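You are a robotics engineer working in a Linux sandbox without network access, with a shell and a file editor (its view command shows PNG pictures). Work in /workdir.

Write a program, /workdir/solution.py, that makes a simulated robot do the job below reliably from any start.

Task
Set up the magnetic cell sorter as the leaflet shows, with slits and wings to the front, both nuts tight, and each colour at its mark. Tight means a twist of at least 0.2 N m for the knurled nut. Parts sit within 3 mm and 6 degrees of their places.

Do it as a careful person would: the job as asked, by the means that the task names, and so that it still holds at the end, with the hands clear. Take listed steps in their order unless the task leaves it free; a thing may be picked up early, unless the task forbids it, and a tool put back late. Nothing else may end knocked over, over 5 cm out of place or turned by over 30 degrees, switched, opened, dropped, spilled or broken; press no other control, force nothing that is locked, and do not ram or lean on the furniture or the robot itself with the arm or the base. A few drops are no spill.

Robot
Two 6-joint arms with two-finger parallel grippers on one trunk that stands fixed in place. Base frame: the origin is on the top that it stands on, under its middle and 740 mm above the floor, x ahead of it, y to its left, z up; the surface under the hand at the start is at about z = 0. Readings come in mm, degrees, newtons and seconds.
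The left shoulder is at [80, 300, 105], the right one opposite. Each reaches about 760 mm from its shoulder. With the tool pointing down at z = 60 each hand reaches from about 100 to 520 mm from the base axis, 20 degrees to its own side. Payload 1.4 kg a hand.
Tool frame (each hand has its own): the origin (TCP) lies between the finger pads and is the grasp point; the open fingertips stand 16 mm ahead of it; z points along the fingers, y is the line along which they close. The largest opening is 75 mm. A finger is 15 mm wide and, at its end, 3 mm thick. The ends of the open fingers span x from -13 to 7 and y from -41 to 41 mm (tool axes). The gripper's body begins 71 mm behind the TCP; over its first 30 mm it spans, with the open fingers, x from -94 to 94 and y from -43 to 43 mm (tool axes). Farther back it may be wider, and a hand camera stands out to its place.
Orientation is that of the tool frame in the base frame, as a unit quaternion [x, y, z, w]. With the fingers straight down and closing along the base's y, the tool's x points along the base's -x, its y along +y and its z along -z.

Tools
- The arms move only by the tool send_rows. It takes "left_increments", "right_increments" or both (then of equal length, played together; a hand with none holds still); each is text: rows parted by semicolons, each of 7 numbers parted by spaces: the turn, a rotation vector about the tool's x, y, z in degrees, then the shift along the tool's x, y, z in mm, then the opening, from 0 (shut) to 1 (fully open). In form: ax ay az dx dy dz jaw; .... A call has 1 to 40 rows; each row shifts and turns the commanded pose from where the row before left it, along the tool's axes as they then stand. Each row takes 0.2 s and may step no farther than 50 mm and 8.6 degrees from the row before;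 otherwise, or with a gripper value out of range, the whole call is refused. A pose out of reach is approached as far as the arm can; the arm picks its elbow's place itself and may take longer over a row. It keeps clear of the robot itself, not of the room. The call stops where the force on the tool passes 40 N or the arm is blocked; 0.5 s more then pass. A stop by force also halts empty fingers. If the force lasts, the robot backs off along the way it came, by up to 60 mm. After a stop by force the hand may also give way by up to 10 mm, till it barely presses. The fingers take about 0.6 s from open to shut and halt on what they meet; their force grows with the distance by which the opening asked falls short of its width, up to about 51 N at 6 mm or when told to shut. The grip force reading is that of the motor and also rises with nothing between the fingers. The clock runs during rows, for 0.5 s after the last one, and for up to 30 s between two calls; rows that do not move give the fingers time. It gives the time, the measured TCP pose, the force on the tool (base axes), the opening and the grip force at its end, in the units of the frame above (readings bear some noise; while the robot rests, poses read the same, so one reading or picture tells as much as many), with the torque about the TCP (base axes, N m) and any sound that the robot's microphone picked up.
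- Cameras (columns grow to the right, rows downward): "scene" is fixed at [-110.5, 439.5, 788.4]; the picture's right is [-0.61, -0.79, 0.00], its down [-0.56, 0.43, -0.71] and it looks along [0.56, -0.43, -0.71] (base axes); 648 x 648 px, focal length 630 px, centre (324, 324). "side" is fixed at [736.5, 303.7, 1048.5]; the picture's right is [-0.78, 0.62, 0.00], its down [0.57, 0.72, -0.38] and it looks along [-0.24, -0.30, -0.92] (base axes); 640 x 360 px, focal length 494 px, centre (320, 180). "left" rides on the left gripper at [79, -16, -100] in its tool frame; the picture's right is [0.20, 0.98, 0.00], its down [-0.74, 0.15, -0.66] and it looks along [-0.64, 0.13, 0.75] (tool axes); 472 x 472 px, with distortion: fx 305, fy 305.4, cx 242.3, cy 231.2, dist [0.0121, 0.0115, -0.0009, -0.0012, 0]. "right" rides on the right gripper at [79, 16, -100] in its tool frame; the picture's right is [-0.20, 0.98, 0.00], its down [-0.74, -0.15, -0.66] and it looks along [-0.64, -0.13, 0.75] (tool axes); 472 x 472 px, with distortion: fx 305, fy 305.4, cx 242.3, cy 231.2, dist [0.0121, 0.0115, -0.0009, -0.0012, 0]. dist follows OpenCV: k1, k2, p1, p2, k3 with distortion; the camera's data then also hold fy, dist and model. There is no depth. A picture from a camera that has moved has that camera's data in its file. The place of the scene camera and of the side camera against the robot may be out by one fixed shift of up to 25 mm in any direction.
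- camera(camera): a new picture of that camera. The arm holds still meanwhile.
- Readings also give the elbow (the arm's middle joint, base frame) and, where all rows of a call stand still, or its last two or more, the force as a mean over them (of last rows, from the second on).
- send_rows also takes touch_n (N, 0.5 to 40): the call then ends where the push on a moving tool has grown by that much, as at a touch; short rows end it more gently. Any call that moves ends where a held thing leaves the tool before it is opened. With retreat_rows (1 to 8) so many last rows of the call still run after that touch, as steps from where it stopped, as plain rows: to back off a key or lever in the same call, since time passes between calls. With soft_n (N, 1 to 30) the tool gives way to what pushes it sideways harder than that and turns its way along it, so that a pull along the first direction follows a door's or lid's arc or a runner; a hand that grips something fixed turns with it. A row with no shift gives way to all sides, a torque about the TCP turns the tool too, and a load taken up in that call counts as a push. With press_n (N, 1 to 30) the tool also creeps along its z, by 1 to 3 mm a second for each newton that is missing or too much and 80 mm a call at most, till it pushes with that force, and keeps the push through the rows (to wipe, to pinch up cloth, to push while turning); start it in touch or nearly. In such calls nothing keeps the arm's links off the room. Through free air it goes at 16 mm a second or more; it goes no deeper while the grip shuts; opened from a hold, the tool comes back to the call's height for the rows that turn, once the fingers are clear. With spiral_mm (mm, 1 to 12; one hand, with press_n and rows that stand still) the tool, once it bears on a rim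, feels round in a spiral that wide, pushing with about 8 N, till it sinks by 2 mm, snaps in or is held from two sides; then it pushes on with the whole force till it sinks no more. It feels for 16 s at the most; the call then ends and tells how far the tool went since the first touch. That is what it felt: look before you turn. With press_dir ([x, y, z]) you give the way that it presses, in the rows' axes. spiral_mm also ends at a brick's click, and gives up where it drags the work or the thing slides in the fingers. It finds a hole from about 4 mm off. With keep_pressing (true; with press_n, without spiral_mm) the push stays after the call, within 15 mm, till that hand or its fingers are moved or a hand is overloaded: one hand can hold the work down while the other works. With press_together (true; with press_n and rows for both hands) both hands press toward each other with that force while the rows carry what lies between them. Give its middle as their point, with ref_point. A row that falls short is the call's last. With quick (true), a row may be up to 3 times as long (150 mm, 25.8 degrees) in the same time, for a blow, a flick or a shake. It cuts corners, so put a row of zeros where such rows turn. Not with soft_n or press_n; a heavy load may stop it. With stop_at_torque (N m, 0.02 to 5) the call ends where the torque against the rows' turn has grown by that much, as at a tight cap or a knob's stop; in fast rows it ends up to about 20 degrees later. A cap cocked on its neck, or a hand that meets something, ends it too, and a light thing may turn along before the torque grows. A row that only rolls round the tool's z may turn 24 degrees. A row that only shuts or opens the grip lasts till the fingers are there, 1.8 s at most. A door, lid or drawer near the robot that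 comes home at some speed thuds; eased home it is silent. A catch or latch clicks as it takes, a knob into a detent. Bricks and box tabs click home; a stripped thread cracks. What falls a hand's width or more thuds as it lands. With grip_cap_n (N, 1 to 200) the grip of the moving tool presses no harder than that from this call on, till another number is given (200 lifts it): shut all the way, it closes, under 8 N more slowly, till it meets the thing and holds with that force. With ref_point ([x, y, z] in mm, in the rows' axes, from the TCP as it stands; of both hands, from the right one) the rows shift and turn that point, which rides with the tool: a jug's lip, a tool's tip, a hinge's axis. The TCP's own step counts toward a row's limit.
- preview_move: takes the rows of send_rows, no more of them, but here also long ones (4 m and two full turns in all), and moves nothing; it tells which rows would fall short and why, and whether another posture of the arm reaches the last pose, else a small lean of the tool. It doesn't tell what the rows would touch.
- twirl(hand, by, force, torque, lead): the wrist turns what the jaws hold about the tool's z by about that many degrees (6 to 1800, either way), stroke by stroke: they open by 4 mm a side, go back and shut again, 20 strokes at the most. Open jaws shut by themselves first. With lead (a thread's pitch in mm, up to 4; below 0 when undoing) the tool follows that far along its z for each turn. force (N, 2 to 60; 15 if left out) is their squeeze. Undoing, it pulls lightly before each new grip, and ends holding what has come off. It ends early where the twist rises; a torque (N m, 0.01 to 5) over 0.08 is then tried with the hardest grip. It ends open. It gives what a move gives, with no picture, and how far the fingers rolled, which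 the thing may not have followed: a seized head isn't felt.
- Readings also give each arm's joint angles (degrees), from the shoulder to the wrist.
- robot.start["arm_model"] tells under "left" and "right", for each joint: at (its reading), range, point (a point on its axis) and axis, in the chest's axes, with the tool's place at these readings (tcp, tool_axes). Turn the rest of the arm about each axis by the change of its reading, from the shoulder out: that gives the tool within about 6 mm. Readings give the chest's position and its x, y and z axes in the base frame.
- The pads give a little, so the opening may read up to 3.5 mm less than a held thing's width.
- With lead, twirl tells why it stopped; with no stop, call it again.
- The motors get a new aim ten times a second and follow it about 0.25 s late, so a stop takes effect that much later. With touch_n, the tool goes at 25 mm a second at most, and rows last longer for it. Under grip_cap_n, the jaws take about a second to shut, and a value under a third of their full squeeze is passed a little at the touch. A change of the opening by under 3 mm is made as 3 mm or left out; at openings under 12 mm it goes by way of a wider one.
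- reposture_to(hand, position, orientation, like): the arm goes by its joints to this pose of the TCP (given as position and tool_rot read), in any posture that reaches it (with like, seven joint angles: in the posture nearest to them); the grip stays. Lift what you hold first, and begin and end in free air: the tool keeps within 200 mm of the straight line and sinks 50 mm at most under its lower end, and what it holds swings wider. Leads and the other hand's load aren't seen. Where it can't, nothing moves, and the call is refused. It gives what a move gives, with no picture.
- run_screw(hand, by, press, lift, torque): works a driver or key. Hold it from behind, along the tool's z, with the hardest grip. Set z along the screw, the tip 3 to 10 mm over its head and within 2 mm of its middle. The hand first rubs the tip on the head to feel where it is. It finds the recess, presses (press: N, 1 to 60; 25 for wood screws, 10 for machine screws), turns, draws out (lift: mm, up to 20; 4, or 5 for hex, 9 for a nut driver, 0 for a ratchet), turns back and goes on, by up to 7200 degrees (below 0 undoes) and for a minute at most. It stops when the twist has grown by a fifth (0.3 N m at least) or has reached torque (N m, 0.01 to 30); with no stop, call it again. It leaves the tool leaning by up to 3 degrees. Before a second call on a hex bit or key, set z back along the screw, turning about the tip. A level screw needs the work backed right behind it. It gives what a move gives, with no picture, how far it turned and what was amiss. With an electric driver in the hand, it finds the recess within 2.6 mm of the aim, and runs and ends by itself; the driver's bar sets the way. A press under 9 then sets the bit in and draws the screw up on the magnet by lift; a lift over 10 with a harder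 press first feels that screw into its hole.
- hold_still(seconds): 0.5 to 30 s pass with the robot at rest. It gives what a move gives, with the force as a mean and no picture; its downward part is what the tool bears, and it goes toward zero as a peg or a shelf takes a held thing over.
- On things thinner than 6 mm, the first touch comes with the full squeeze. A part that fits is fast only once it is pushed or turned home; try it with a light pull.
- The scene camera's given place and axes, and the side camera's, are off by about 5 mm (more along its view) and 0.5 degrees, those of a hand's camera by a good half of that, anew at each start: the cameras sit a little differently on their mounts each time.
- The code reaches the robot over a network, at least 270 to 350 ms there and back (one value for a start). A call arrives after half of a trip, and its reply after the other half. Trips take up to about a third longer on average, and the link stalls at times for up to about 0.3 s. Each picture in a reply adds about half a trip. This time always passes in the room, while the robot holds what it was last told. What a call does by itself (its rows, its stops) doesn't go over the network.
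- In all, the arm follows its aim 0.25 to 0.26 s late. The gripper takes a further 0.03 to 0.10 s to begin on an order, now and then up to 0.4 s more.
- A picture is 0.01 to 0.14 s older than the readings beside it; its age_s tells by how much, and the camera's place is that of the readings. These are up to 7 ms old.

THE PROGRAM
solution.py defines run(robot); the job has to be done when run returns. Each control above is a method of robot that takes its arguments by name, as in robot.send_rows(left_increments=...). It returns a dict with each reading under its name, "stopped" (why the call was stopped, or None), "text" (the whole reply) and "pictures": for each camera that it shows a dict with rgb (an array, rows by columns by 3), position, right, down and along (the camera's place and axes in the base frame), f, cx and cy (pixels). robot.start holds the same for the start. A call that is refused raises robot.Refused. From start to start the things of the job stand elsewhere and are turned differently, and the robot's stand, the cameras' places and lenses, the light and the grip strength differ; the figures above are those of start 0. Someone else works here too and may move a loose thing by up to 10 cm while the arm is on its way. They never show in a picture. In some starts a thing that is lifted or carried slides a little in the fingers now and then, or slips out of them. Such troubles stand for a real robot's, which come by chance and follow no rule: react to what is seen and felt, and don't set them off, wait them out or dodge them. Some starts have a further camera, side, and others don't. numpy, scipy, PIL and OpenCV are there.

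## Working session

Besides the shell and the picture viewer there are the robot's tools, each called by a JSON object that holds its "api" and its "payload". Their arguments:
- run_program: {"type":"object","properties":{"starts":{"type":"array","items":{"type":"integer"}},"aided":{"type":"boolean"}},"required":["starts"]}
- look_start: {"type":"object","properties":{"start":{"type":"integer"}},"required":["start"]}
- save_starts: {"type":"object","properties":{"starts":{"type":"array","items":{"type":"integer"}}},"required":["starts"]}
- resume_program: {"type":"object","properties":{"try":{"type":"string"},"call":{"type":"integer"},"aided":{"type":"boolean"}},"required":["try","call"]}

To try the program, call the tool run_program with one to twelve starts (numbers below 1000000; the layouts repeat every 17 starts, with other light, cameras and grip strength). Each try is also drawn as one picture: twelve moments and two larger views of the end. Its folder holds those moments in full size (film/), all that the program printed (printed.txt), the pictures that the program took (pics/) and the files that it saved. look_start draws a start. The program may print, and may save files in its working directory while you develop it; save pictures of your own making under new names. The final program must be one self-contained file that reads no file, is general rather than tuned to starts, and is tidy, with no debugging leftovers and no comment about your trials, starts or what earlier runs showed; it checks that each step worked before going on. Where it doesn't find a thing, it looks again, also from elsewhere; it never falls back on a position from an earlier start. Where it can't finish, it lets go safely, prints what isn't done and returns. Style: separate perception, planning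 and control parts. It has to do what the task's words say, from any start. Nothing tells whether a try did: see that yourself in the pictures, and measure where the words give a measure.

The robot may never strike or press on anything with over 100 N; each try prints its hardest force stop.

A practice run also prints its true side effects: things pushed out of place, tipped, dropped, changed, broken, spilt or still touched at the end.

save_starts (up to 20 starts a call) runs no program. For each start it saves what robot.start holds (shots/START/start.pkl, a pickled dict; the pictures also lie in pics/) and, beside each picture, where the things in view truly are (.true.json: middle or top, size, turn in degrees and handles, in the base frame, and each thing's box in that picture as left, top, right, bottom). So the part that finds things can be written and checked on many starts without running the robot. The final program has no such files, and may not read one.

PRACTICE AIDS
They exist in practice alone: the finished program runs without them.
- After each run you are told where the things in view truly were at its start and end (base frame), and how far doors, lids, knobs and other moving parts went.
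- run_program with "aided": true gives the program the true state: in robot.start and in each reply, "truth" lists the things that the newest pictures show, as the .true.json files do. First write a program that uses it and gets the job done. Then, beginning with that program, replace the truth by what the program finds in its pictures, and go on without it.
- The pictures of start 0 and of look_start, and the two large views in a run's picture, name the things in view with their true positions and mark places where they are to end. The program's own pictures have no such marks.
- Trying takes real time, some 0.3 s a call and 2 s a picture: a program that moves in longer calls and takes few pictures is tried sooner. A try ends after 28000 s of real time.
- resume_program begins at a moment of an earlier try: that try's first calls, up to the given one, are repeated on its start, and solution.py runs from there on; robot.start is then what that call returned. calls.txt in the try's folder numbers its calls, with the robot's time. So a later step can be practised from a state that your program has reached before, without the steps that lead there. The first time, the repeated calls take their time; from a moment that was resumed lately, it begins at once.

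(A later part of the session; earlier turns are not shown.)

```bash
cd /workdir; cat src/c_parts.py src/g_room.py
```

```text
# ------------------------------------------------------ the sorter's parts
# Each part's frame has its origin in the middle of its underside, z up and the front toward -y.

COLOURS = ("green", "orange", "blue", "yellow")
PITCH, HOLDER_PITCH = 40.0, 44.0
BASE_TOP, FRAME_TOP, SEAT_Y = 12.0, 18.4, -2.5
BAR_HOLE_Y, BAR_SLOT_Y = 10.0, -3.0
POST_X, POST_Y, POST_SHOULDER, POST_TOP = 98.0, 10.4, 112.0, 154.0
RACK_TOP, BAR_TOP, NUT_TOP, TUBE_TOP, COLUMN_TOP, STRAINER_TOP = 36.0, 30.0, 16.0, 75.0, 94.0, 28.0
COLUMN_NECK, STRAINER_NECK = 45.0, 11.3


def slot_x(index, pitch=PITCH):
    return (index - 1.5) * pitch


def stand_shape(order=COLOURS):
    s = Shape()
    s.order = order
    s.box((-117.3, -56.7, 0), (117.3, 56.7, BASE_TOP), "dark", foot=0)
    for i, colour in enumerate(order):
        s.patch((slot_x(i) - 12.3, -48.1), (slot_x(i) + 12.3, -33.5), BASE_TOP + 0.2, colour)
    for x in (-POST_X, POST_X):
        s.drum(x, POST_Y, BASE_TOP, POST_SHOULDER, 6.9, "any", 0.5, top=0.6, foot=0)
        s.drum(x, POST_Y, POST_SHOULDER, POST_TOP, 3.9, "any", 0.5, top=0, foot=0)
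    s.patch((-83.8, -26.1), (83.8, 21.2), FRAME_TOP, "light", 0.5)
    s.patch((-79.8, -22.1), (79.8, 17.2), FRAME_TOP, "dark", 0.5)
    return s


def rack_shape():
    s = Shape()
    s.box((-78.1, -18.6, 0), (78.1, 18.6, RACK_TOP), "red", trim=3)
    for i in range(4):
        s.ring(slot_x(i), 0, RACK_TOP, 6.4, "dark")
    return s


def bar_shape():
    s = Shape()
    s.box((-111.2, -17.3, 0), (111.2, 17.3, BAR_TOP), "purple")
    for x in (-POST_X, POST_X):
        s.ring(x, BAR_HOLE_Y, BAR_TOP, 4.3, "dark")
    for i in range(4):
        s.patch((slot_x(i) - 4.5, BAR_SLOT_Y - 4.5), (slot_x(i) + 4.5, BAR_SLOT_Y + 4.5), BAR_TOP, "dark", sides="xXY")
    return s


def nut_shape():
    s = Shape()
    s.drum(0, 0, 5.0, NUT_TOP, 12.7, "brass")
    s.drum(0, 0, 0, 5.0, 8.5, "brass", 0.4, top=0)
    s.ring(0, 0, NUT_TOP, 4.0, "dark")
    return s


def tube_shape(colour):
    s = Shape()
    s.drum(0, 0, 41.6, 69.3, 5.9, colour, top=0)
    s.ring(0, 0, 69.3, 5.9, colour, front="wall", out=UP)
    s.drum(0, 0, 0, TUBE_TOP, 5.4)
    return s


def column_shape():
    s = Shape()
    s.drum(0, 0, COLUMN_NECK, COLUMN_TOP - 1.5, 7.8, "any", 0.6, top=0, foot=0.5)
    s.drum(0, 0, COLUMN_TOP - 1.5, COLUMN_TOP, 8.8)
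    s.ring(0, 0, COLUMN_TOP - 1.5, 8.8, "dark", 0.6, front="wall", back=-UP, out=-UP)
    s.ring(0, 0, COLUMN_TOP, 8.8, "any", 0.4, front=UP, back="wall")
    s.drum(0, 0, 12.0, COLUMN_NECK, 3.85, "dark", top=0, foot=0)
    s.drum(0, 0, 0.0, 6.0, 1.15, "dark", top=0, foot=0)
    s.hull([(x, y, z) for x in (-1.4, 1.4) for y, z in ((0, 11), (0, COLUMN_NECK), (-19.8, COLUMN_NECK), (-19.8, 23))])
    for side in (-1, 1):
        flank, end = (side, 0, 0), (0, -1, 0)
        for front, back in ((flank, end), (end, flank)):
            s.line((1.4 * side, -19.8, 23), (1.4 * side, -19.8, COLUMN_NECK), (side, -1, 0), "any", front, back, 0.6)
    return s


def strainer_shape(colour):
    s = Shape()
    s.drum(0, 0, STRAINER_NECK, STRAINER_TOP, 10.8, colour, foot=0.5)
    s.drum(0, 0, 0, STRAINER_NECK, 5.1, colour, 0.5, top=0)
    return s


def holder_shape(y0, y1, top, holes=False):
    s = Shape()
    s.box((-87.8, y0, 0), (87.8, y1, top))
    s.patch((-87.8, y0), (87.8, y1), top, "light")
    for i in range(4 if holes else 0):
        s.ring(slot_x(i, HOLDER_PITCH), 0, top, 6.5, "dark", 2.0)
    return s


def on_leaflet(x, up):
    """A place on the leaflet's face, from its distances along and up that face."""
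    return np.array([x, 0.5 * up, 2.5 + 0.866 * up])


def leaflet_shape():
    s = Shape()
    s.STEP = 7.0
    s.hull([(x, y, z) for x in (-209, 209) for y, z in ((0, 0), (0, 2.4), (150.5, 263), (191, 0))])
    face, up, along = np.array([0, -0.866, 0.5]), np.array([0, 0.5, 0.866]), np.array([1.0, 0, 0])
    for (x0, u0), (x1, u1), tone, weight in (((-209, 0), (209, 301), "light", 0.7), ((72, 15), (193, 77), "dark", 2.0)):
        for a, b, out in (((x0, u0), (x1, u0), -up), ((x0, u1), (x1, u1), up),
                          ((x0, u0), (x0, u1), -along), ((x1, u0), (x1, u1), along)):
            s.line(on_leaflet(*a), on_leaflet(*b), out, tone, front=face, weight=weight)
    return s


# ------------------------------------------------------- the robot's shape

@lru_cache(maxsize=None)
def gripper_shape(width):
    """The gripper's solids and its fingers' outline, in the tool frame."""
    s = Shape()
    s.STEP = 1.5
    knuckle = [(6, 0, -12), (-22, 0, -12), (6, 7.7, -12), (-22, 7.7, -12)]
    tip = knuckle + [(6, 0, 15.3), (-7.5, 0, 15.3), (6, 3, 15.3), (-7.5, 3, 15.3)]
    root = knuckle + [(7, 23, -48), (9, 25, -70), (9, 3, -70), (-64, 3, -70), (-64, 25, -70)]
    for side in (-1, 1):
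        at = lambda *points: (np.array(points, float) + (0, width / 2, 0)) * (1, side, 1)
        out = np.array([0.0, side, 0.0])
        s.hull(at(*tip))
        s.hull(at(*root))
        s.line(*at((5.58, 2.84, 15.13), (5.49, 7.66, -11.75)), out, "dark", trim=2)
        s.line(*at((5.49, 7.66, -11.75), (5.95, 21.13, -45)), out, "dark", trim=4)
        s.line(*at((-7.03, -0.28, 15.13), (-57.6, 2.64, -42)), -out, "dark", trim=4)
        s.line(*at((5.58, 0.9, 15.13), (5.58, 1.8, 15.13)), UP, "dark", weight=3, trim=0)
    s.box((-87, -max(45, width / 2 + 33), -90), (5, max(45, width / 2 + 33), -62))
    s.drum(-44, 0, -166, -90, 31)
    return s


@lru_cache(maxsize=None)
def trunk_shape():
    s = Shape()
    s.drum(0, 0, 0, 45, 60)
    s.box((-160, -45, 0), (40, 45, 700))
    for y in (-300, 300):
        s.box((22, y - 102, 0), (98, y + 102, 6))
    return s


def limb_shape(kin, q):
    """The arm from its foot to the wrist, generously."""
    shoulder, elbow, pitch, yaw, T = kin.chain(q)
    joints = [kin.root * (1, 1, 0), shoulder, elbow, pitch, yaw, apply(T, (-kin.CRANK, 0, -130))]
    ball = 48.0 * unit([(x, y, z) for x in (-1, 0, 1) for y in (-1, 0, 1) for z in (-1, 0, 1) if (x + y + z) % 2])
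    s = Shape()
    for a, b in zip(joints, joints[1:]):
        s.hull(np.vstack([a + ball, b + ball]))
    return s


# ------------------------------------------------------- planning: free room

@lru_cache(maxsize=None)
def hand_points(hand, width):
    """Points on the fingers, the rail and the camera's cube (tool frame), each with a radius that fills the gaps."""
    solids, fingers, rail = gripper_shape(width).solids, Shape(), Shape()
    for k in (0, 2):
        fingers.hull(solids[k][0])
    for k in (1, 3, 4):
        rail.hull(solids[k][0])
    side = 1.0 if hand == "right" else -1.0
    axes = unit([(-0.2 * side, 0.98, 0), (-0.74, -0.15 * side, -0.66), (-0.64, -0.13 * side, 0.75)])
    cube = np.mgrid[-1:2, -1:2, -1:2].reshape(3, -1).T @ (11.5 * axes) + (86, 17.5 * side, -108)
    rod = np.linspace((-10, 2 * side, -133), (76, 16 * side, -110), 7)[:, None] + [(0, -6, 5), (0, 6, 5)]
    fine, coarse = fingers.skin(7.0), np.vstack([rail.skin(14.0), cube, rod.reshape(-1, 3)])
    return np.vstack([fine, coarse]), np.repeat([0.0, 5.0], [len(fine), len(coarse)])


class Room:
    """A map of how high things stand on the table, which tells how near a posture of an arm comes to them."""

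    CELL, CORNER, CELLS = 2.0, np.array([-200.0, -800.0]), (620, 720)
    LEVELS = np.array([2.0, 4.0, 8.0, 14.0, 22.0, 34.0, 46.0, 58.0, 70.0])
    FAR, APART = 22.0, 20.0

    def __init__(self, world, without=(), reserved=()):
        self.world = world
        self.height = np.full(self.CELLS, -100.0, np.float32)
        standing = [(t.shape, t.pose()) for t in world.known() if t not in without and not t.held]
        for shape, T in [(trunk_shape(), np.eye(4)), *standing, *reserved]:
            self.paint(shape, T)
        self.fence = ConvexHull(world.ground[:, :2]).equations
        maps, grown = [self.height], 0.0
        for level in self.LEVELS:
            n = int(round((level - grown) / self.CELL))
            y, x = np.ogrid[-n:n + 1, -n:n + 1]
            maps.append(cv2.dilate(maps[-1], (x * x + y * y <= n * n + 0.6 * n).astype(np.uint8)))
            grown = level
        self.maps = np.stack(maps, -1)

    def cell(self, P):
        at = ((P[..., :2] - self.CORNER) / self.CELL + 0.5).astype(int)
        return at[..., 0].clip(0, self.CELLS[0] - 1), at[..., 1].clip(0, self.CELLS[1] - 1)

    def paint(self, shape, T):
        for corners, planes in shape.solids:
            P, normals = apply(T, corners), planes[:, :3] @ T[:3, :3].T
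            (i0, j0), (i1, j1) = self.cell(P.min(0)), self.cell(P.max(0))
            xy = np.stack(np.mgrid[i0:i1 + 1, j0:j1 + 1], -1) * self.CELL + self.CORNER
            rest = 0.5 - (xy @ normals[:, :2].T + planes[:, 3] - normals @ T[:3, 3])
            up = normals[:, 2] >= 0
            z = rest / np.where(up, normals[:, 2] + 1e-6, normals[:, 2] - 1e-6)
            top, bottom = z[..., up].min(-1), np.where(up, P[:, 2].min(), z).max(-1)
            part = self.height[i0:i1 + 1, j0:j1 + 1]
            np.maximum(part, np.where(top >= bottom, top, -100.0), out=part)

    def gaps(self, P, radii=0.0, levels=slice(0, 7)):
        """The least gap between each list of spheres and the things."""
        above = P[..., 2:] - self.maps[self.cell(P)][..., levels]
        return (np.minimum(above, np.append(0.0, self.LEVELS)[levels]).max(-1) - radii).min(-1)

    def clearance(self, hand, q, width, cargo=None, floor=0.0, alone=False):
        """The least gap, FAR at most, between the arm in each posture and anything else.

        `cargo` are points of a held thing in the tool frame; `floor` is added to gaps to the bare table;
        with `alone` the other arm is taken to make way.
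        """
        arm, other = self.world.arms[hand], self.world.arms[HANDS[hand == "left"]]
        radii = arm.kin.RADII
        balls, T = arm.kin.spheres(q)
        balls, (points, girth) = apply(arm.foot, balls), hand_points(hand, int(width))
        if cargo is not None:
            points, girth = np.vstack([points, cargo]), np.append(girth, np.full(len(cargo), 2.0))
        points = carry(arm.foot @ T, points)
        limb = balls[..., arm.kin.LIMB, :]
        gap = np.minimum(self.gaps(points, girth), self.gaps(limb, radii[arm.kin.LIMB], slice(5, None)))
        gap = np.minimum(gap, np.minimum(points[..., 2].min(-1) + floor, (limb[..., 2] - radii[arm.kin.LIMB]).min(-1)))
        beyond = (balls[..., :2] @ self.fence[:, :2].T + self.fence[:, 2]).max(-1) + radii
        gap = np.minimum(gap, self.FAR - beyond.max(-1))
        theirs = apply(other.foot, other.kin.spheres(other.true_joints())[0])[:2 if alone else None]
        gap = np.minimum(gap, self.between(balls, radii, theirs, radii[:len(theirs)]) - self.APART)
        own, front = balls[..., arm.kin.STATIC, :], arm.kin.WRIST_ON
        gap = np.minimum(gap, self.between(balls[..., front, :], radii[front], own, radii[arm.kin.STATIC]))
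        if cargo is not None:
            some = points[..., -len(cargo)::len(cargo) // 25 + 1, :]
            gap = np.minimum(gap, self.between(some, np.zeros(1), theirs, radii[:len(theirs)]) - self.APART)
            gap = np.minimum(gap, self.between(some, np.zeros(1), own, radii[arm.kin.STATIC]))
        return np.minimum(gap, self.FAR)

    @staticmethod
    def between(A, a, B, b):
        apart = np.linalg.norm(A[..., :, None, :] - B[..., None, :, :], axis=-1)
        return (apart - a[:, None] - b).min((-1, -2))


class Router:
    """Finds a way for an arm through free room, as corners of a path in joint angles."""

    LEVER = np.array([7.0, 7.0, 6.0, 4.0, 3.5, 2.5])

    def __init__(self, room, hand, width, cargo=None):
        self.room, self.hand, self.width, self.cargo = room, hand, width, cargo
        self.arm, self.rng = room.world.arms[hand], np.random.default_rng(0)

    def gap(self, q):
        return self.room.clearance(self.hand, q, self.width, self.cargo)

    def length(self, a, b):
        return np.linalg.norm((np.asarray(b) - a) * self.LEVER, axis=-1)

    def free(self, a, b):
        """Whether a straight piece keeps the wanted gap, less near the two ends of the whole way."""
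        for step in (45.0, 9.0):
            q = np.linspace(a, b, int(self.length(a, b) / step) + 2)
            least = np.min([gap - 3.0 + 0.12 * self.length(end, q) for end, gap in self.ends], 0)
            if (self.gap(q) < np.minimum(least, self.wanted)).any():
                return False
        return True

    def raised(self, q):
        """Postures with the hand higher or drawn back from where it is at q."""
        return [q + step for step in ((0, -8, 0, 0, 0, 0), (0, -16, 4, 0, 0, 0), (0, -16, 22, 0, 0, 0), (0, -30, 25, 0, 0, 0),
                                      (0, -10, 10, -15, 0, 0), (0, -28, 0, 0, 0, 0), (0, -50, 50, 10, 0, 0),
                                      (0, 5, -25, 10, 0, 0), (0, 0, -15, 0, 0, 0))]

    def find(self, start, goal):
        """The corners after the start, or None."""
        self.ends = [(q, self.gap(q)) for q in (start, goal)]
        for self.wanted in (18.0, 11.0, 5.0):
            way = self.search(start, goal)
            if way is not None:
                return way
        return None

    def search(self, start, goal):
        if self.free(start, goal):
            return [goal]
        nodes = [start, goal] + self.raised(start) + self.raised(goal) + self.raised((start + goal) / 2)
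        blocked = {(0, 1)}
        for _ in range(3):
            nodes = np.array(nodes)
            usable = (self.arm.kin.room(nodes) > 3) & (self.gap(nodes) > 3)
            cost = self.length(nodes[:, None], nodes[None]) + 60.0
            cost[2:][~usable[2:]] = cost[:, 2:][:, ~usable[2:]] = np.inf
            checked = set()
            for _ in range(150):
                for i, j in blocked:
                    cost[i, j] = cost[j, i] = np.inf
                before = dijkstra(np.where(np.isfinite(cost), cost, 0), indices=1, return_predecessors=True)[1]
                if before[0] < 0:
                    break
                way = [0]
                while way[-1] != 1:
                    way.append(before[way[-1]])
                for edge in zip(way, way[1:]):
                    if edge not in checked and not self.free(*nodes[list(edge)]):
                        blocked.add(edge)
                        break
                    checked.add(edge)
                else:
                    return list(nodes[way[1:]])
            share = self.rng.uniform(-0.1, 1.1, (25, 1))
            more = start + share * (goal - start) + self.rng.normal((0, -15, 0, 0, 0, 0), (18, 18, 22, 22, 20, 30), (25, 6))
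            nodes = list(nodes) + list(more)
        return None
```

```bash
cd /workdir; cat src/h_grips.py src/i_rake.py src/m_drive.py
```

```text
# ------------------------------------------------------------ planning: grips

class Handling(NamedTuple):
    """How a kind of part is held: thickness, squeeze (N), mass (kg), and heights of grip points on its axis."""
    width: float
    force: float
    mass: float
    heights: tuple


HANDLING = {
    "rack": Handling(38.0, 200.0, 0.05, (24.0, 31.0)),
    "bar": Handling(36.0, 200.0, 0.28, (16.0,)),
    "nut": Handling(26.0, 200.0, 0.05, (10.0,)),
    "tube": Handling(12.0, 20.0, 0.0, (58.0,)),
    "column": Handling(16.0, 20.0, 0.0, (68.0,)),
    "strainer": Handling(22.0, 14.0, 0.0, (19.0,)),
}
FINGER_END = np.array([(5.8, 0, 15.3), (-7.5, 0, 15.3)])
TILTS = np.array([-42, -36, -28, -20, -10, 0, 8, 15, 20, 25, 30, 35, 40, 44, 47.0])


def symmetries(thing):
    """Turns of a part about its upright axis that leave it as it is."""
    return pose(axis_rot(2, np.arange(0, 360, {"rack": 180, "bar": 360, "column": 360}.get(thing.kind, 15))))


def backed(T, distance):
    """Tool poses drawn back from a grip, upward and along the fingers."""
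    return shifted(T, distance * unit(UP - T[..., :3, 2]))


class Grips(NamedTuple):
    """Ways to hold a part: tool poses in its frame, each with a cost."""
    poses: np.ndarray
    cost: np.ndarray

    def cheapest(self, extra, count):
        cost = self.cost + extra
        keep = np.argsort(cost)[:min(count, np.isfinite(cost).sum())]
        return Grips(self.poses[keep], cost[keep]), keep


def grips_for(thing, T):
    """The grips with level jaws for a part that rests at a pose."""
    handling = HANDLING[thing.kind]
    if thing.small:
        axis, points = T[:3, 2], [(0, 0, h) for h in handling.heights]
    else:
        axis, reach = T[:3, 0], thing.shape.corners[:, 0].max() - 12
        points = [(x, 0, h) for x in (0, -20, 20, -40, 40, -53, 53, -reach, reach) for h in handling.heights]
    if abs(axis[2]) > 0.7:
        headings = yaw_of(T) + (np.arange(0, 360, 15) if thing.kind == "column" else np.zeros(1))
    else:
        headings = np.degrees(np.arctan2(axis[1], axis[0])) + np.array([0.0, 180.0])
    point, heading, tilt = (a.ravel() for a in np.meshgrid(np.arange(len(points)), headings, TILTS))
    local, R = np.array(points, float)[point], tool_rot(heading, tilt)
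    tools = pose(R, apply(T, local) - 5.0 * R[:, :, 2])
    lowest = carry(tools, FINGER_END)[..., 2].min(1)
    tools = shifted(tools, -R[:, :, 2] * (np.maximum(2.5 - lowest, 0) / -R[:, 2, 2])[:, None])
    cost = ((tilt - 15.0) / 40.0) ** 2 + (local[:, 0] / 25.0) ** 2 * (2 * handling.mass + 0.05)
    return Grips(inv(T) @ tools, cost + 0.05 * np.abs(local[:, 2] - handling.heights[0]))


class Move(NamedTuple):
    """One pick and put: the hand, the tool's pose in the part's frame, and where the part goes."""
    cost: float
    hand: str
    grip: np.ndarray
    goal: np.ndarray
    final: bool


class Planner:
    """Chooses hand and grip to take a part to a goal, by way of the table if one grip does not do."""

    HOVER, LIFT, DETOUR = 55.0, 30.0, 3.0

    def __init__(self, world, thing, room=None, without=None):
        self.world, self.thing = world, thing
        self.room, self.without = room or Room(world), without or Room(world, [thing])
        self.handling, self.turns = HANDLING[thing.kind], symmetries(thing)

    def rate(self, hand, T, grips, rise, taking, thorough=True):
        """For each grip, the least cost over the part's symmetries at a pose T, and which symmetry gives it."""
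        arm = self.world.arms[hand]
        tools = (T[..., None, :, :] @ self.turns)[..., None, :, :, :] @ grips.poses[:, None]
        between = [backed(tools, self.HOVER) if taking else shifted(tools, (0, 0, rise / 2))] if thorough else []
        q, room = arm.kin.inverse(inv(arm.foot) @ np.stack([tools, *between, shifted(tools, (0, 0, rise))]))
        room = room.min(0) - 20.0 * np.abs(tools[..., 2, 1]) - 14.0 * self.handling.mass
        cost = 4.0 / np.maximum(room - 2.0, 1e-3) + ((q[0, ..., 4] - 90) / 60) ** 2 + (q[0, ..., 5] / 130) ** 2
        fit = (room > 3.5) & (np.abs(tools[..., 2, 1]) < 0.2)
        cost[~fit] = np.inf
        if thorough and fit.any():
            room, spare = (self.room, 20) if taking else (self.without, 9)
            gap = room.clearance(hand, q[:, fit], self.handling.width + spare, floor=6.0, alone=True).min(0)
            cost[fit] += np.where(gap > 1.9, 8.0 / np.maximum(gap, 1.0), np.inf)
        return cost.min(-1), cost.argmin(-1)

    def takes(self, hand, T, lift):
        """The grips that can take the part from T, the costs of taking included."""
        grips = grips_for(self.thing, T)
        cost, turn = self.rate(hand, T, grips, lift, True)
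        grips, keep = grips.cheapest(cost, len(cost))
        return grips, self.turns[turn[keep]]

    def direct(self, takes, goal, rise, final):
        moves = []
        for hand, (grips, turns) in takes.items():
            if len(turns):
                put, turn = self.rate(hand, goal, grips, rise, False)
                cost = grips.cost + (2.0 if final else 1.0) * put
                k = cost.argmin()
                moves.append(Move(cost[k], hand, turns[k] @ grips.poses[k], goal @ self.turns[turn[k]] @ inv(turns[k]), final))
        return min((m for m in moves if np.isfinite(m.cost)), key=lambda m: m.cost, default=None)

    def postures(self):
        """How the part can rest on the table, each with the turns that make a difference."""
        kind, found = self.thing.kind, []
        if kind not in ("tube", "column"):
            found.append((np.eye(4), np.arange(0, {"bar": 360, "rack": 180}.get(kind, 1), 20)))
        if self.thing.small and kind != "column" and self.thing.pose()[2, 2] < 0.7:
            lying = pose(axis_rot(1, 90), (-self.thing.shape.ball()[0][2], 0, self.handling.width / 2))
            found.append((lying, np.arange(0, 360, 30)))
        return found

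    def free_places(self, posture, yaws):
        """Poses of the part on the bare table, well clear of everything else."""
        spots = np.mgrid[80:620:40, -620:420:40, 0:1].reshape(3, -1).T
        places = (pose(axis_rot(2, yaws)[:, None], spots) @ posture).reshape(-1, 4, 4)
        points = carry(places, self.thing.shape.skin(20.0)) * (1, 1, 0)
        edge = ConvexHull(self.world.table[:, :2]).equations
        on_table = (points[..., :2] @ edge[:, :2].T + edge[:, 2]).max((1, 2)) < 0
        return places[on_table & (self.without.gaps(points) > 21.0)]

    def detour(self, takes, goal, rise):
        """The best first move of two, and the cost of both."""
        options = []
        for posture, yaws in self.postures():
            places, grips = self.free_places(posture, yaws), grips_for(self.thing, posture)
            first = second = np.full(len(places), np.inf)
            for hand in HANDS:
                some = Grips(takes[hand][0].poses[:40], takes[hand][0].cost[:40])
                if len(some.cost):
                    first = np.minimum(first, (self.rate(hand, places, some, self.LIFT, False, False)[0] + some.cost).min(-1))
                some = grips.cheapest(2.0 * self.rate(hand, goal, grips, rise, False)[0], 20)[0]
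                if len(some.cost):
                    second = np.minimum(second, (self.rate(hand, places, some, self.LIFT, True, False)[0] + some.cost).min(-1))
            crowded = -0.02 * self.without.gaps(carry(places, self.thing.shape.corners) * (1, 1, 0), levels=slice(None))
            options += [(cost, T) for cost, T in zip(first + second + crowded, places) if np.isfinite(cost)]
        best = (np.inf, None)
        for tried, (_, place) in enumerate(sorted(options, key=lambda option: option[0])[:30]):
            if tried >= 5 and best[1] is not None:
                break
            move = self.direct(takes, place, self.LIFT, False)
            rest = move and self.direct({hand: self.takes(hand, place, self.LIFT) for hand in HANDS}, goal, rise, True)
            if rest and move.cost + rest.cost < best[0]:
                best = (move.cost + rest.cost, move)
        return best

    def best(self, lift, goal, rise):
        """The next move toward the goal, or None; `lift` and `rise` are the straight ways up at its two ends."""
        takes = {hand: self.takes(hand, self.thing.pose(), lift) for hand in HANDS}
        move = self.direct(takes, goal, rise, True)
        if move is None or move.cost > 11.0:
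            cost, first = self.detour(takes, goal, rise)
            if first is not None and (move is None or cost + self.DETOUR < move.cost + 3.0):
                return first
        return move


# --------------------------------------- planning: sliding things on the table
# Places on the table are complex numbers here, and turns are complex numbers of length one.

def planar(P):
    return P[..., 0] + 1j * P[..., 1]


def spatial(place, z=0.0):
    return np.stack(np.broadcast_arrays(np.real(place), np.imag(place), z), -1)


def lying_at(place, turn):
    return pose(axis_rot(2, np.angle(turn, deg=True)), spatial(place))


def towed(place, turn, point, step, gyration):
    """Where a thing slides to when a point of it, about which it can swivel, is moved by a short step."""
    lever = point * turn
    after = turn * np.exp(1j * np.imag(np.conj(lever) * step) / (gyration ** 2 + np.abs(point) ** 2))
    return place + lever + step - point * after, after


class Rake(NamedTuple):
    """A pull with the shut fingers: the tool's poses, and the poses of the part that they bring along."""
    cost: float
    hand: str
    tools: np.ndarray
    track: np.ndarray


class Raker:
    """Plans to draw a part nearer that lies too far off to be gripped, with a fingertip laid over its far edge."""

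    TIP = np.array([-0.8, 0.0, 15.3])
    TILTS = np.arange(36.0, 67.0, 2.0)
    STEP, STEPS, HOVER = 20.0, 9, 22.0

    def __init__(self, world, thing, without=()):
        self.world, self.thing, self.room = world, thing, Room(world, [thing, *without])
        self.planner = Planner(world, thing, self.room, self.room)
        self.T = thing.pose()
        self.skin = apply(self.T, thing.shape.skin(10.0))
        self.top, self.middle = self.skin[:, 2].max(), planar(apply(self.T, thing.shape.ball()[0]))

    def tools(self, hand, tips, heading, roll):
        """For each place of the fingertip the steepest pose in reach, and whether there is one."""
        arm = self.world.arms[hand]
        R = tool_rot(np.angle(heading, deg=True), self.TILTS) @ axis_rot(2, roll)
        T = pose(R, spatial(tips, self.top + 1.0)[:, None] - R @ self.TIP)
        room = arm.kin.inverse(inv(arm.foot) @ np.stack([T, shifted(T, (0, 0, self.HOVER))]))[1].min(0)
        pick = (np.minimum(room, 14.0) - 0.1 * self.TILTS).argmax(1)
        return T[np.arange(len(T)), pick], room.max(1) > 1.0

    def worth(self, poses):
        """How hard it is to grip the part at each of these poses."""
        grips, ends = grips_for(self.thing, self.T), apply(self.T, self.thing.shape.ball()[0])
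        costs = []
        for hand, arm in self.world.arms.items():
            far = np.abs(planar(carry(poses @ inv(self.T), ends[None])[:, 0] - apply(arm.foot, arm.kin.root)))
            grip = (self.planner.rate(hand, poses, grips, Planner.LIFT, True, False)[0] + grips.cost).min(-1)
            costs.append(np.minimum(grip, 14.0) + 0.06 * np.maximum(far - 590.0, 0))
        return np.min(costs, 0)

    def pull(self, hand, spot, roll, swerve):
        arm, shape = self.world.arms[hand], self.thing.shape
        outward = np.exp(1j * np.angle(spot - planar(apply(arm.foot, arm.kin.root))))
        heading, way = outward * np.exp(0.14j * np.sign(roll)), -outward * np.exp(1j * np.radians(swerve))
        along = np.arange(0.0, 250.0, 2.0)
        edge = along[shape.distance(apply(inv(self.T), spatial(spot + along * heading, 0.7 * self.top))) < 1.0].max(initial=0)
        along = along[along <= edge + 10.0]
        along = along[self.tools(hand, spot + along * heading, heading, roll)[1]]
        if not len(along):
            return None
        tools, ok = self.tools(hand, spot + along[-1] * heading + self.STEP * np.arange(self.STEPS) * way, heading, roll)
        states, point = [(self.middle, 1.0 + 0j)], spot + min(along[-1], edge) * heading - self.middle
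        for _ in tools[1:]:
            states.append(towed(*states[-1], point, self.STEP * way, 1e3 if self.thing.small else 0.8 * shape.ball()[1]))
        moves = lying_at(*np.array(states).T) @ pose(p=-spatial(self.middle))
        swept = self.room.gaps(carry(moves, self.skin * (1, 1, 0)))
        gap = self.room.clearance(hand, arm.kin.inverse(inv(arm.foot) @ tools)[0], 0.0, floor=8.0, alone=True)
        count = int(np.cumprod(ok & (gap > 5.0) & (swept >= min(swept[0], 8.0))).sum())
        if count < 3:
            return None
        costs = self.worth(moves[2:count] @ self.T) + 0.15 * np.arange(2, count) + 25.0 / np.minimum.accumulate(gap)[2:count]
        count = costs.argmin() + 3
        slack = min(max(edge + 8.0 - along[-1], 0.0), 15.0)
        return Rake(costs.min() + 0.4 * slack + (swerve / 25.0) ** 2, hand, tools[:count], moves[:count] @ self.T)

    def options(self):
        """The pulls that are possible, best first."""
        half = 0.0 if self.thing.small else self.thing.shape.corners[:, 0].max() - 14.0
        spots = self.middle + planar(self.T[:3, 0]) * np.unique(half * np.linspace(-1, 1, 5))
        pulls = [self.pull(*choice) for choice in product(HANDS, spots, (-90.0, 90.0), (0.0, -22.0, 22.0))]
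        return sorted((pull for pull in pulls if pull), key=lambda pull: pull.cost)


# ------------------------------------------------------------------ control

class Trouble(Exception):
    """A step did not go as planned."""


class Driver:
    """Moves the arms to true poses, against their friction, and keeps the world model in step."""

    BAND = np.array([0.25, 0.65, 0.55, 0.52, 0.48, 0.4])
    JERK = np.array([0.12, 0.17, 0.24, 0.18, 0.18, 0.18])
    STIFFNESS = np.radians([80.0, 80.0, 80.0, 5.0, 5.0, 5.0])
    SUBSETS = (np.arange(1, 64)[:, None] >> np.arange(6) & 1).astype(bool)
    FAST, SLOW, CREEP = 42.0, 12.0, 4.0

    def __init__(self, robot, world):
        self.robot, self.world, self.reply = robot, world, robot.start
        self.aim = {hand: read_pose(robot.start, hand) for hand in HANDS}
        self.lost = {hand: False for hand in HANDS}
        self.opening = {hand: robot.start[hand + "_gripper_width"] for hand in HANDS}
        self.sag = {hand: np.zeros(6) for hand in HANDS}
        self.force = {hand: (np.zeros(3), np.zeros(3)) for hand in HANDS}

    def lead(self, hand, q):
        """How far the aim must lead the joints for the hand to exert its force at its point of the tool."""
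        force, point = self.force[hand]
        at, along, T = self.world.arms[hand].kin.axes(q)
        return self.sag[hand] + np.cross(along, apply(T, point) - at) @ force / 1000.0 / self.STIFFNESS

    def lag(self, hand):
        """How far the joints stand from where the aim should have brought them."""
        arm = self.world.arms[hand]
        return arm.kin.inverse(self.aim[hand])[0] - arm.q - self.lead(hand, arm.q)

    def joints(self, hand, T):
        """The true joint angles for a true pose of the tool."""
        arm = self.world.arms[hand]
        return arm.kin.inverse(inv(arm.foot) @ T)[0]

    def note(self, reply, hand=None, path=()):
        self.reply = reply
        for name, arm in self.world.arms.items():
            q = arm.kin.inverse(read_pose(reply, name))[0]
            arm.moved(q, arm.side_after((list(path[:-2]) if name == hand else []) + [q]))
            arm.width = reply[name + "_gripper_width"]

    def picture(self, camera):
        return self.world.view(camera, self.robot.camera(camera=camera)["pictures"][camera])

    def send(self, hand, aims, path=(), **options):
        """Send commanded poses as rows; gives None, or why the call ended early."""
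        rows, before = [], self.aim[hand]
        for aim in aims:
            step = untwist(inv(before) @ aim)
            parts = int(max(np.linalg.norm(step[:3]) / 49.0, np.linalg.norm(step[3:]) / 8.5)) + 1
            for k in range(parts):
                to = blend(before, aim, 1.0 / (parts - k))
                step, before = untwist(inv(before) @ to), to
                rows.append(" ".join("%.3f" % v for v in (*step[3:], *step[:3], min(self.opening[hand] / 75.0, 1.0))))
        for first in range(0, len(rows), 40):
            reply = self.robot.send_rows(**{hand + "_increments": ";".join(rows[first:first + 40])}, **options)
            why = reply["stopped"] or ("out of reach" if "out of reach" in reply["text"] else None)
            if why:
                self.note(reply)
                self.aim[hand], self.lost[hand] = read_pose(reply, hand), True
                return why
        self.note(reply, hand, path)
        self.aim[hand] = before
        return None

    def resync(self, hand):
        """Make the commanded pose known again, with the hand in free air."""
        T = read_pose(self.reply, hand)
        self.note(self.robot.reposture_to(hand=hand, position=T[:3, 3].tolist(),
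                                          orientation=Rot.from_matrix(T[:3, :3]).as_quat().tolist()))
        self.aim[hand], self.lost[hand] = T, False

    def follow(self, hand, corners, pace=FAST, **options):
        """Go through true joint angles, easing in and out; `pace` is the longest row in mm."""
        arm = self.world.arms[hand]
        corners = np.vstack([arm.true_joints(), corners])
        fine = np.vstack([np.linspace(a, b, 12, endpoint=False) for a, b in zip(corners, corners[1:])] + [corners[-1]])
        T = arm.kin.forward(fine)
        turns = np.degrees(np.linalg.norm(np.diff(T[:, :3, :3], axis=0), axis=(1, 2))) / np.sqrt(2)
        run = np.append(0, np.cumsum(np.maximum(np.linalg.norm(np.diff(T[:, :3, 3], axis=0), axis=1), 5.5 * turns) + 1e-6))
        count = int(run[-1] / pace + 2.4)
        speed = np.minimum(1.0, 0.3 + 0.35 * np.minimum(np.arange(count), np.arange(count)[::-1]))
        marks = run[-1] * np.cumsum(speed) / speed.sum()
        path = [arm.reading_for(q) for q in np.stack([np.interp(marks, run, column) for column in fine.T], 1)]
        aims, side, before = [], np.zeros(6), arm.q
        for q in path:
            side, before = np.clip(side + (q - before) / 0.2, -1, 1), q
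            aims.append(q + self.BAND * side + self.lead(hand, q))
        aims.insert(0, arm.q + 0.7 * self.BAND * np.clip((path[0] - arm.q) / 0.2, -1, 1) + self.lead(hand, arm.q))
        why = self.send(hand, arm.kin.forward(np.array(aims)), path, **options)
        self.short = path[-1] - arm.q
        return why

    def line(self, hand, poses, pace=SLOW, **options):
        """Go along straight lines through true poses of the tool."""
        poses = [self.world.arms[hand].pose()] + list(poses)
        steps = [blend(A, B, s) for A, B in zip(poses, poses[1:])
                 for s in np.linspace(0, 1, 2 + int(np.abs(untwist(inv(A) @ B) * (1, 1, 1, 4, 4, 4)).max() / 10))[1:]]
        return self.follow(hand, self.joints(hand, np.array(steps)), pace, **options)

    def learn_sag(self, hand):
        """After a move through free air, what is left of the way shows a steady pull on the joints."""
        self.sag[hand] += 0.3 * np.clip(self.short, -1.0, 1.0) + self.short - np.clip(self.short, -0.8, 0.8)

    def miss(self, hand, T, point=(0.0, 0.0, 0.0)):
        """The shift of a point of the tool and the turn, in base axes, that remain to reach a pose."""
        now = self.world.arms[hand].pose()
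        return np.concatenate([apply(T, point) - apply(now, point), rotvec(T[:3, :3] @ now[:3, :3].T)])

    def settle(self, hand, T, point=(0.0, 0.0, 0.0), across=1.0, height=1.5, turn=1.2, tries=6):
        """Nudge as few joints as will do until a point of the tool is within these bounds of its place."""
        arm, scale = self.world.arms[hand], 1.0 / np.array([across, across, height, turn, turn, turn])
        urge = np.zeros(6)
        for attempt in range(tries + 1):
            miss = self.miss(hand, T, point) * scale
            if max(np.hypot(*miss[:2]), abs(miss[2]), np.linalg.norm(miss[3:])) < 1:
                return True
            if attempt == tries:
                return False
            at, along, now = arm.kin.axes(arm.true_joints())
            J = np.vstack([np.radians(np.cross(along, apply(now, point) - at)).T, along.T]) * scale[:, None]
            best = (np.inf, None)
            for chosen in self.SUBSETS:
                step = np.zeros(6)
                step[chosen] = np.linalg.solve(J[:, chosen].T @ J[:, chosen] + 0.05 * np.eye(chosen.sum()), J[:, chosen].T @ miss)
                cost = ((miss - J @ step) ** 2).sum() + ((J * self.JERK)[:, chosen] ** 2).sum()
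                best = min(best, (cost, step), key=lambda r: r[0])
            way, before = np.sign(best[1]), arm.q
            step = best[1] - arm.terms[3] * (way - arm.side) * np.abs(way)
            urge = np.where(urge * way > 0, urge, 0.0)
            if self.send(hand, [arm.kin.forward(before + step + way * self.BAND + urge + self.lead(hand, before))]):
                return False
            urge += np.where(np.abs(arm.q - before) < 0.07, 0.14 * way, -urge)
            self.sag[hand] += 0.2 * np.clip(before + step - arm.q, -2, 2) * (np.abs(arm.q - before) >= 0.07)

    def relax(self, hand):
        """Take the aim back to where the hand is, so that it presses on nothing."""
        arm = self.world.arms[hand]
        return self.send(hand, [arm.kin.forward(arm.q + self.lead(hand, arm.q))])

    def jaws(self, hand, opening, force=None):
        """Open or shut the fingers; gives their opening afterwards."""
        self.opening[hand] = opening
        options = {} if force is None else {"grip_cap_n": force}
        self.send(hand, [self.aim[hand]], **options)
        return self.world.arms[hand].width
```

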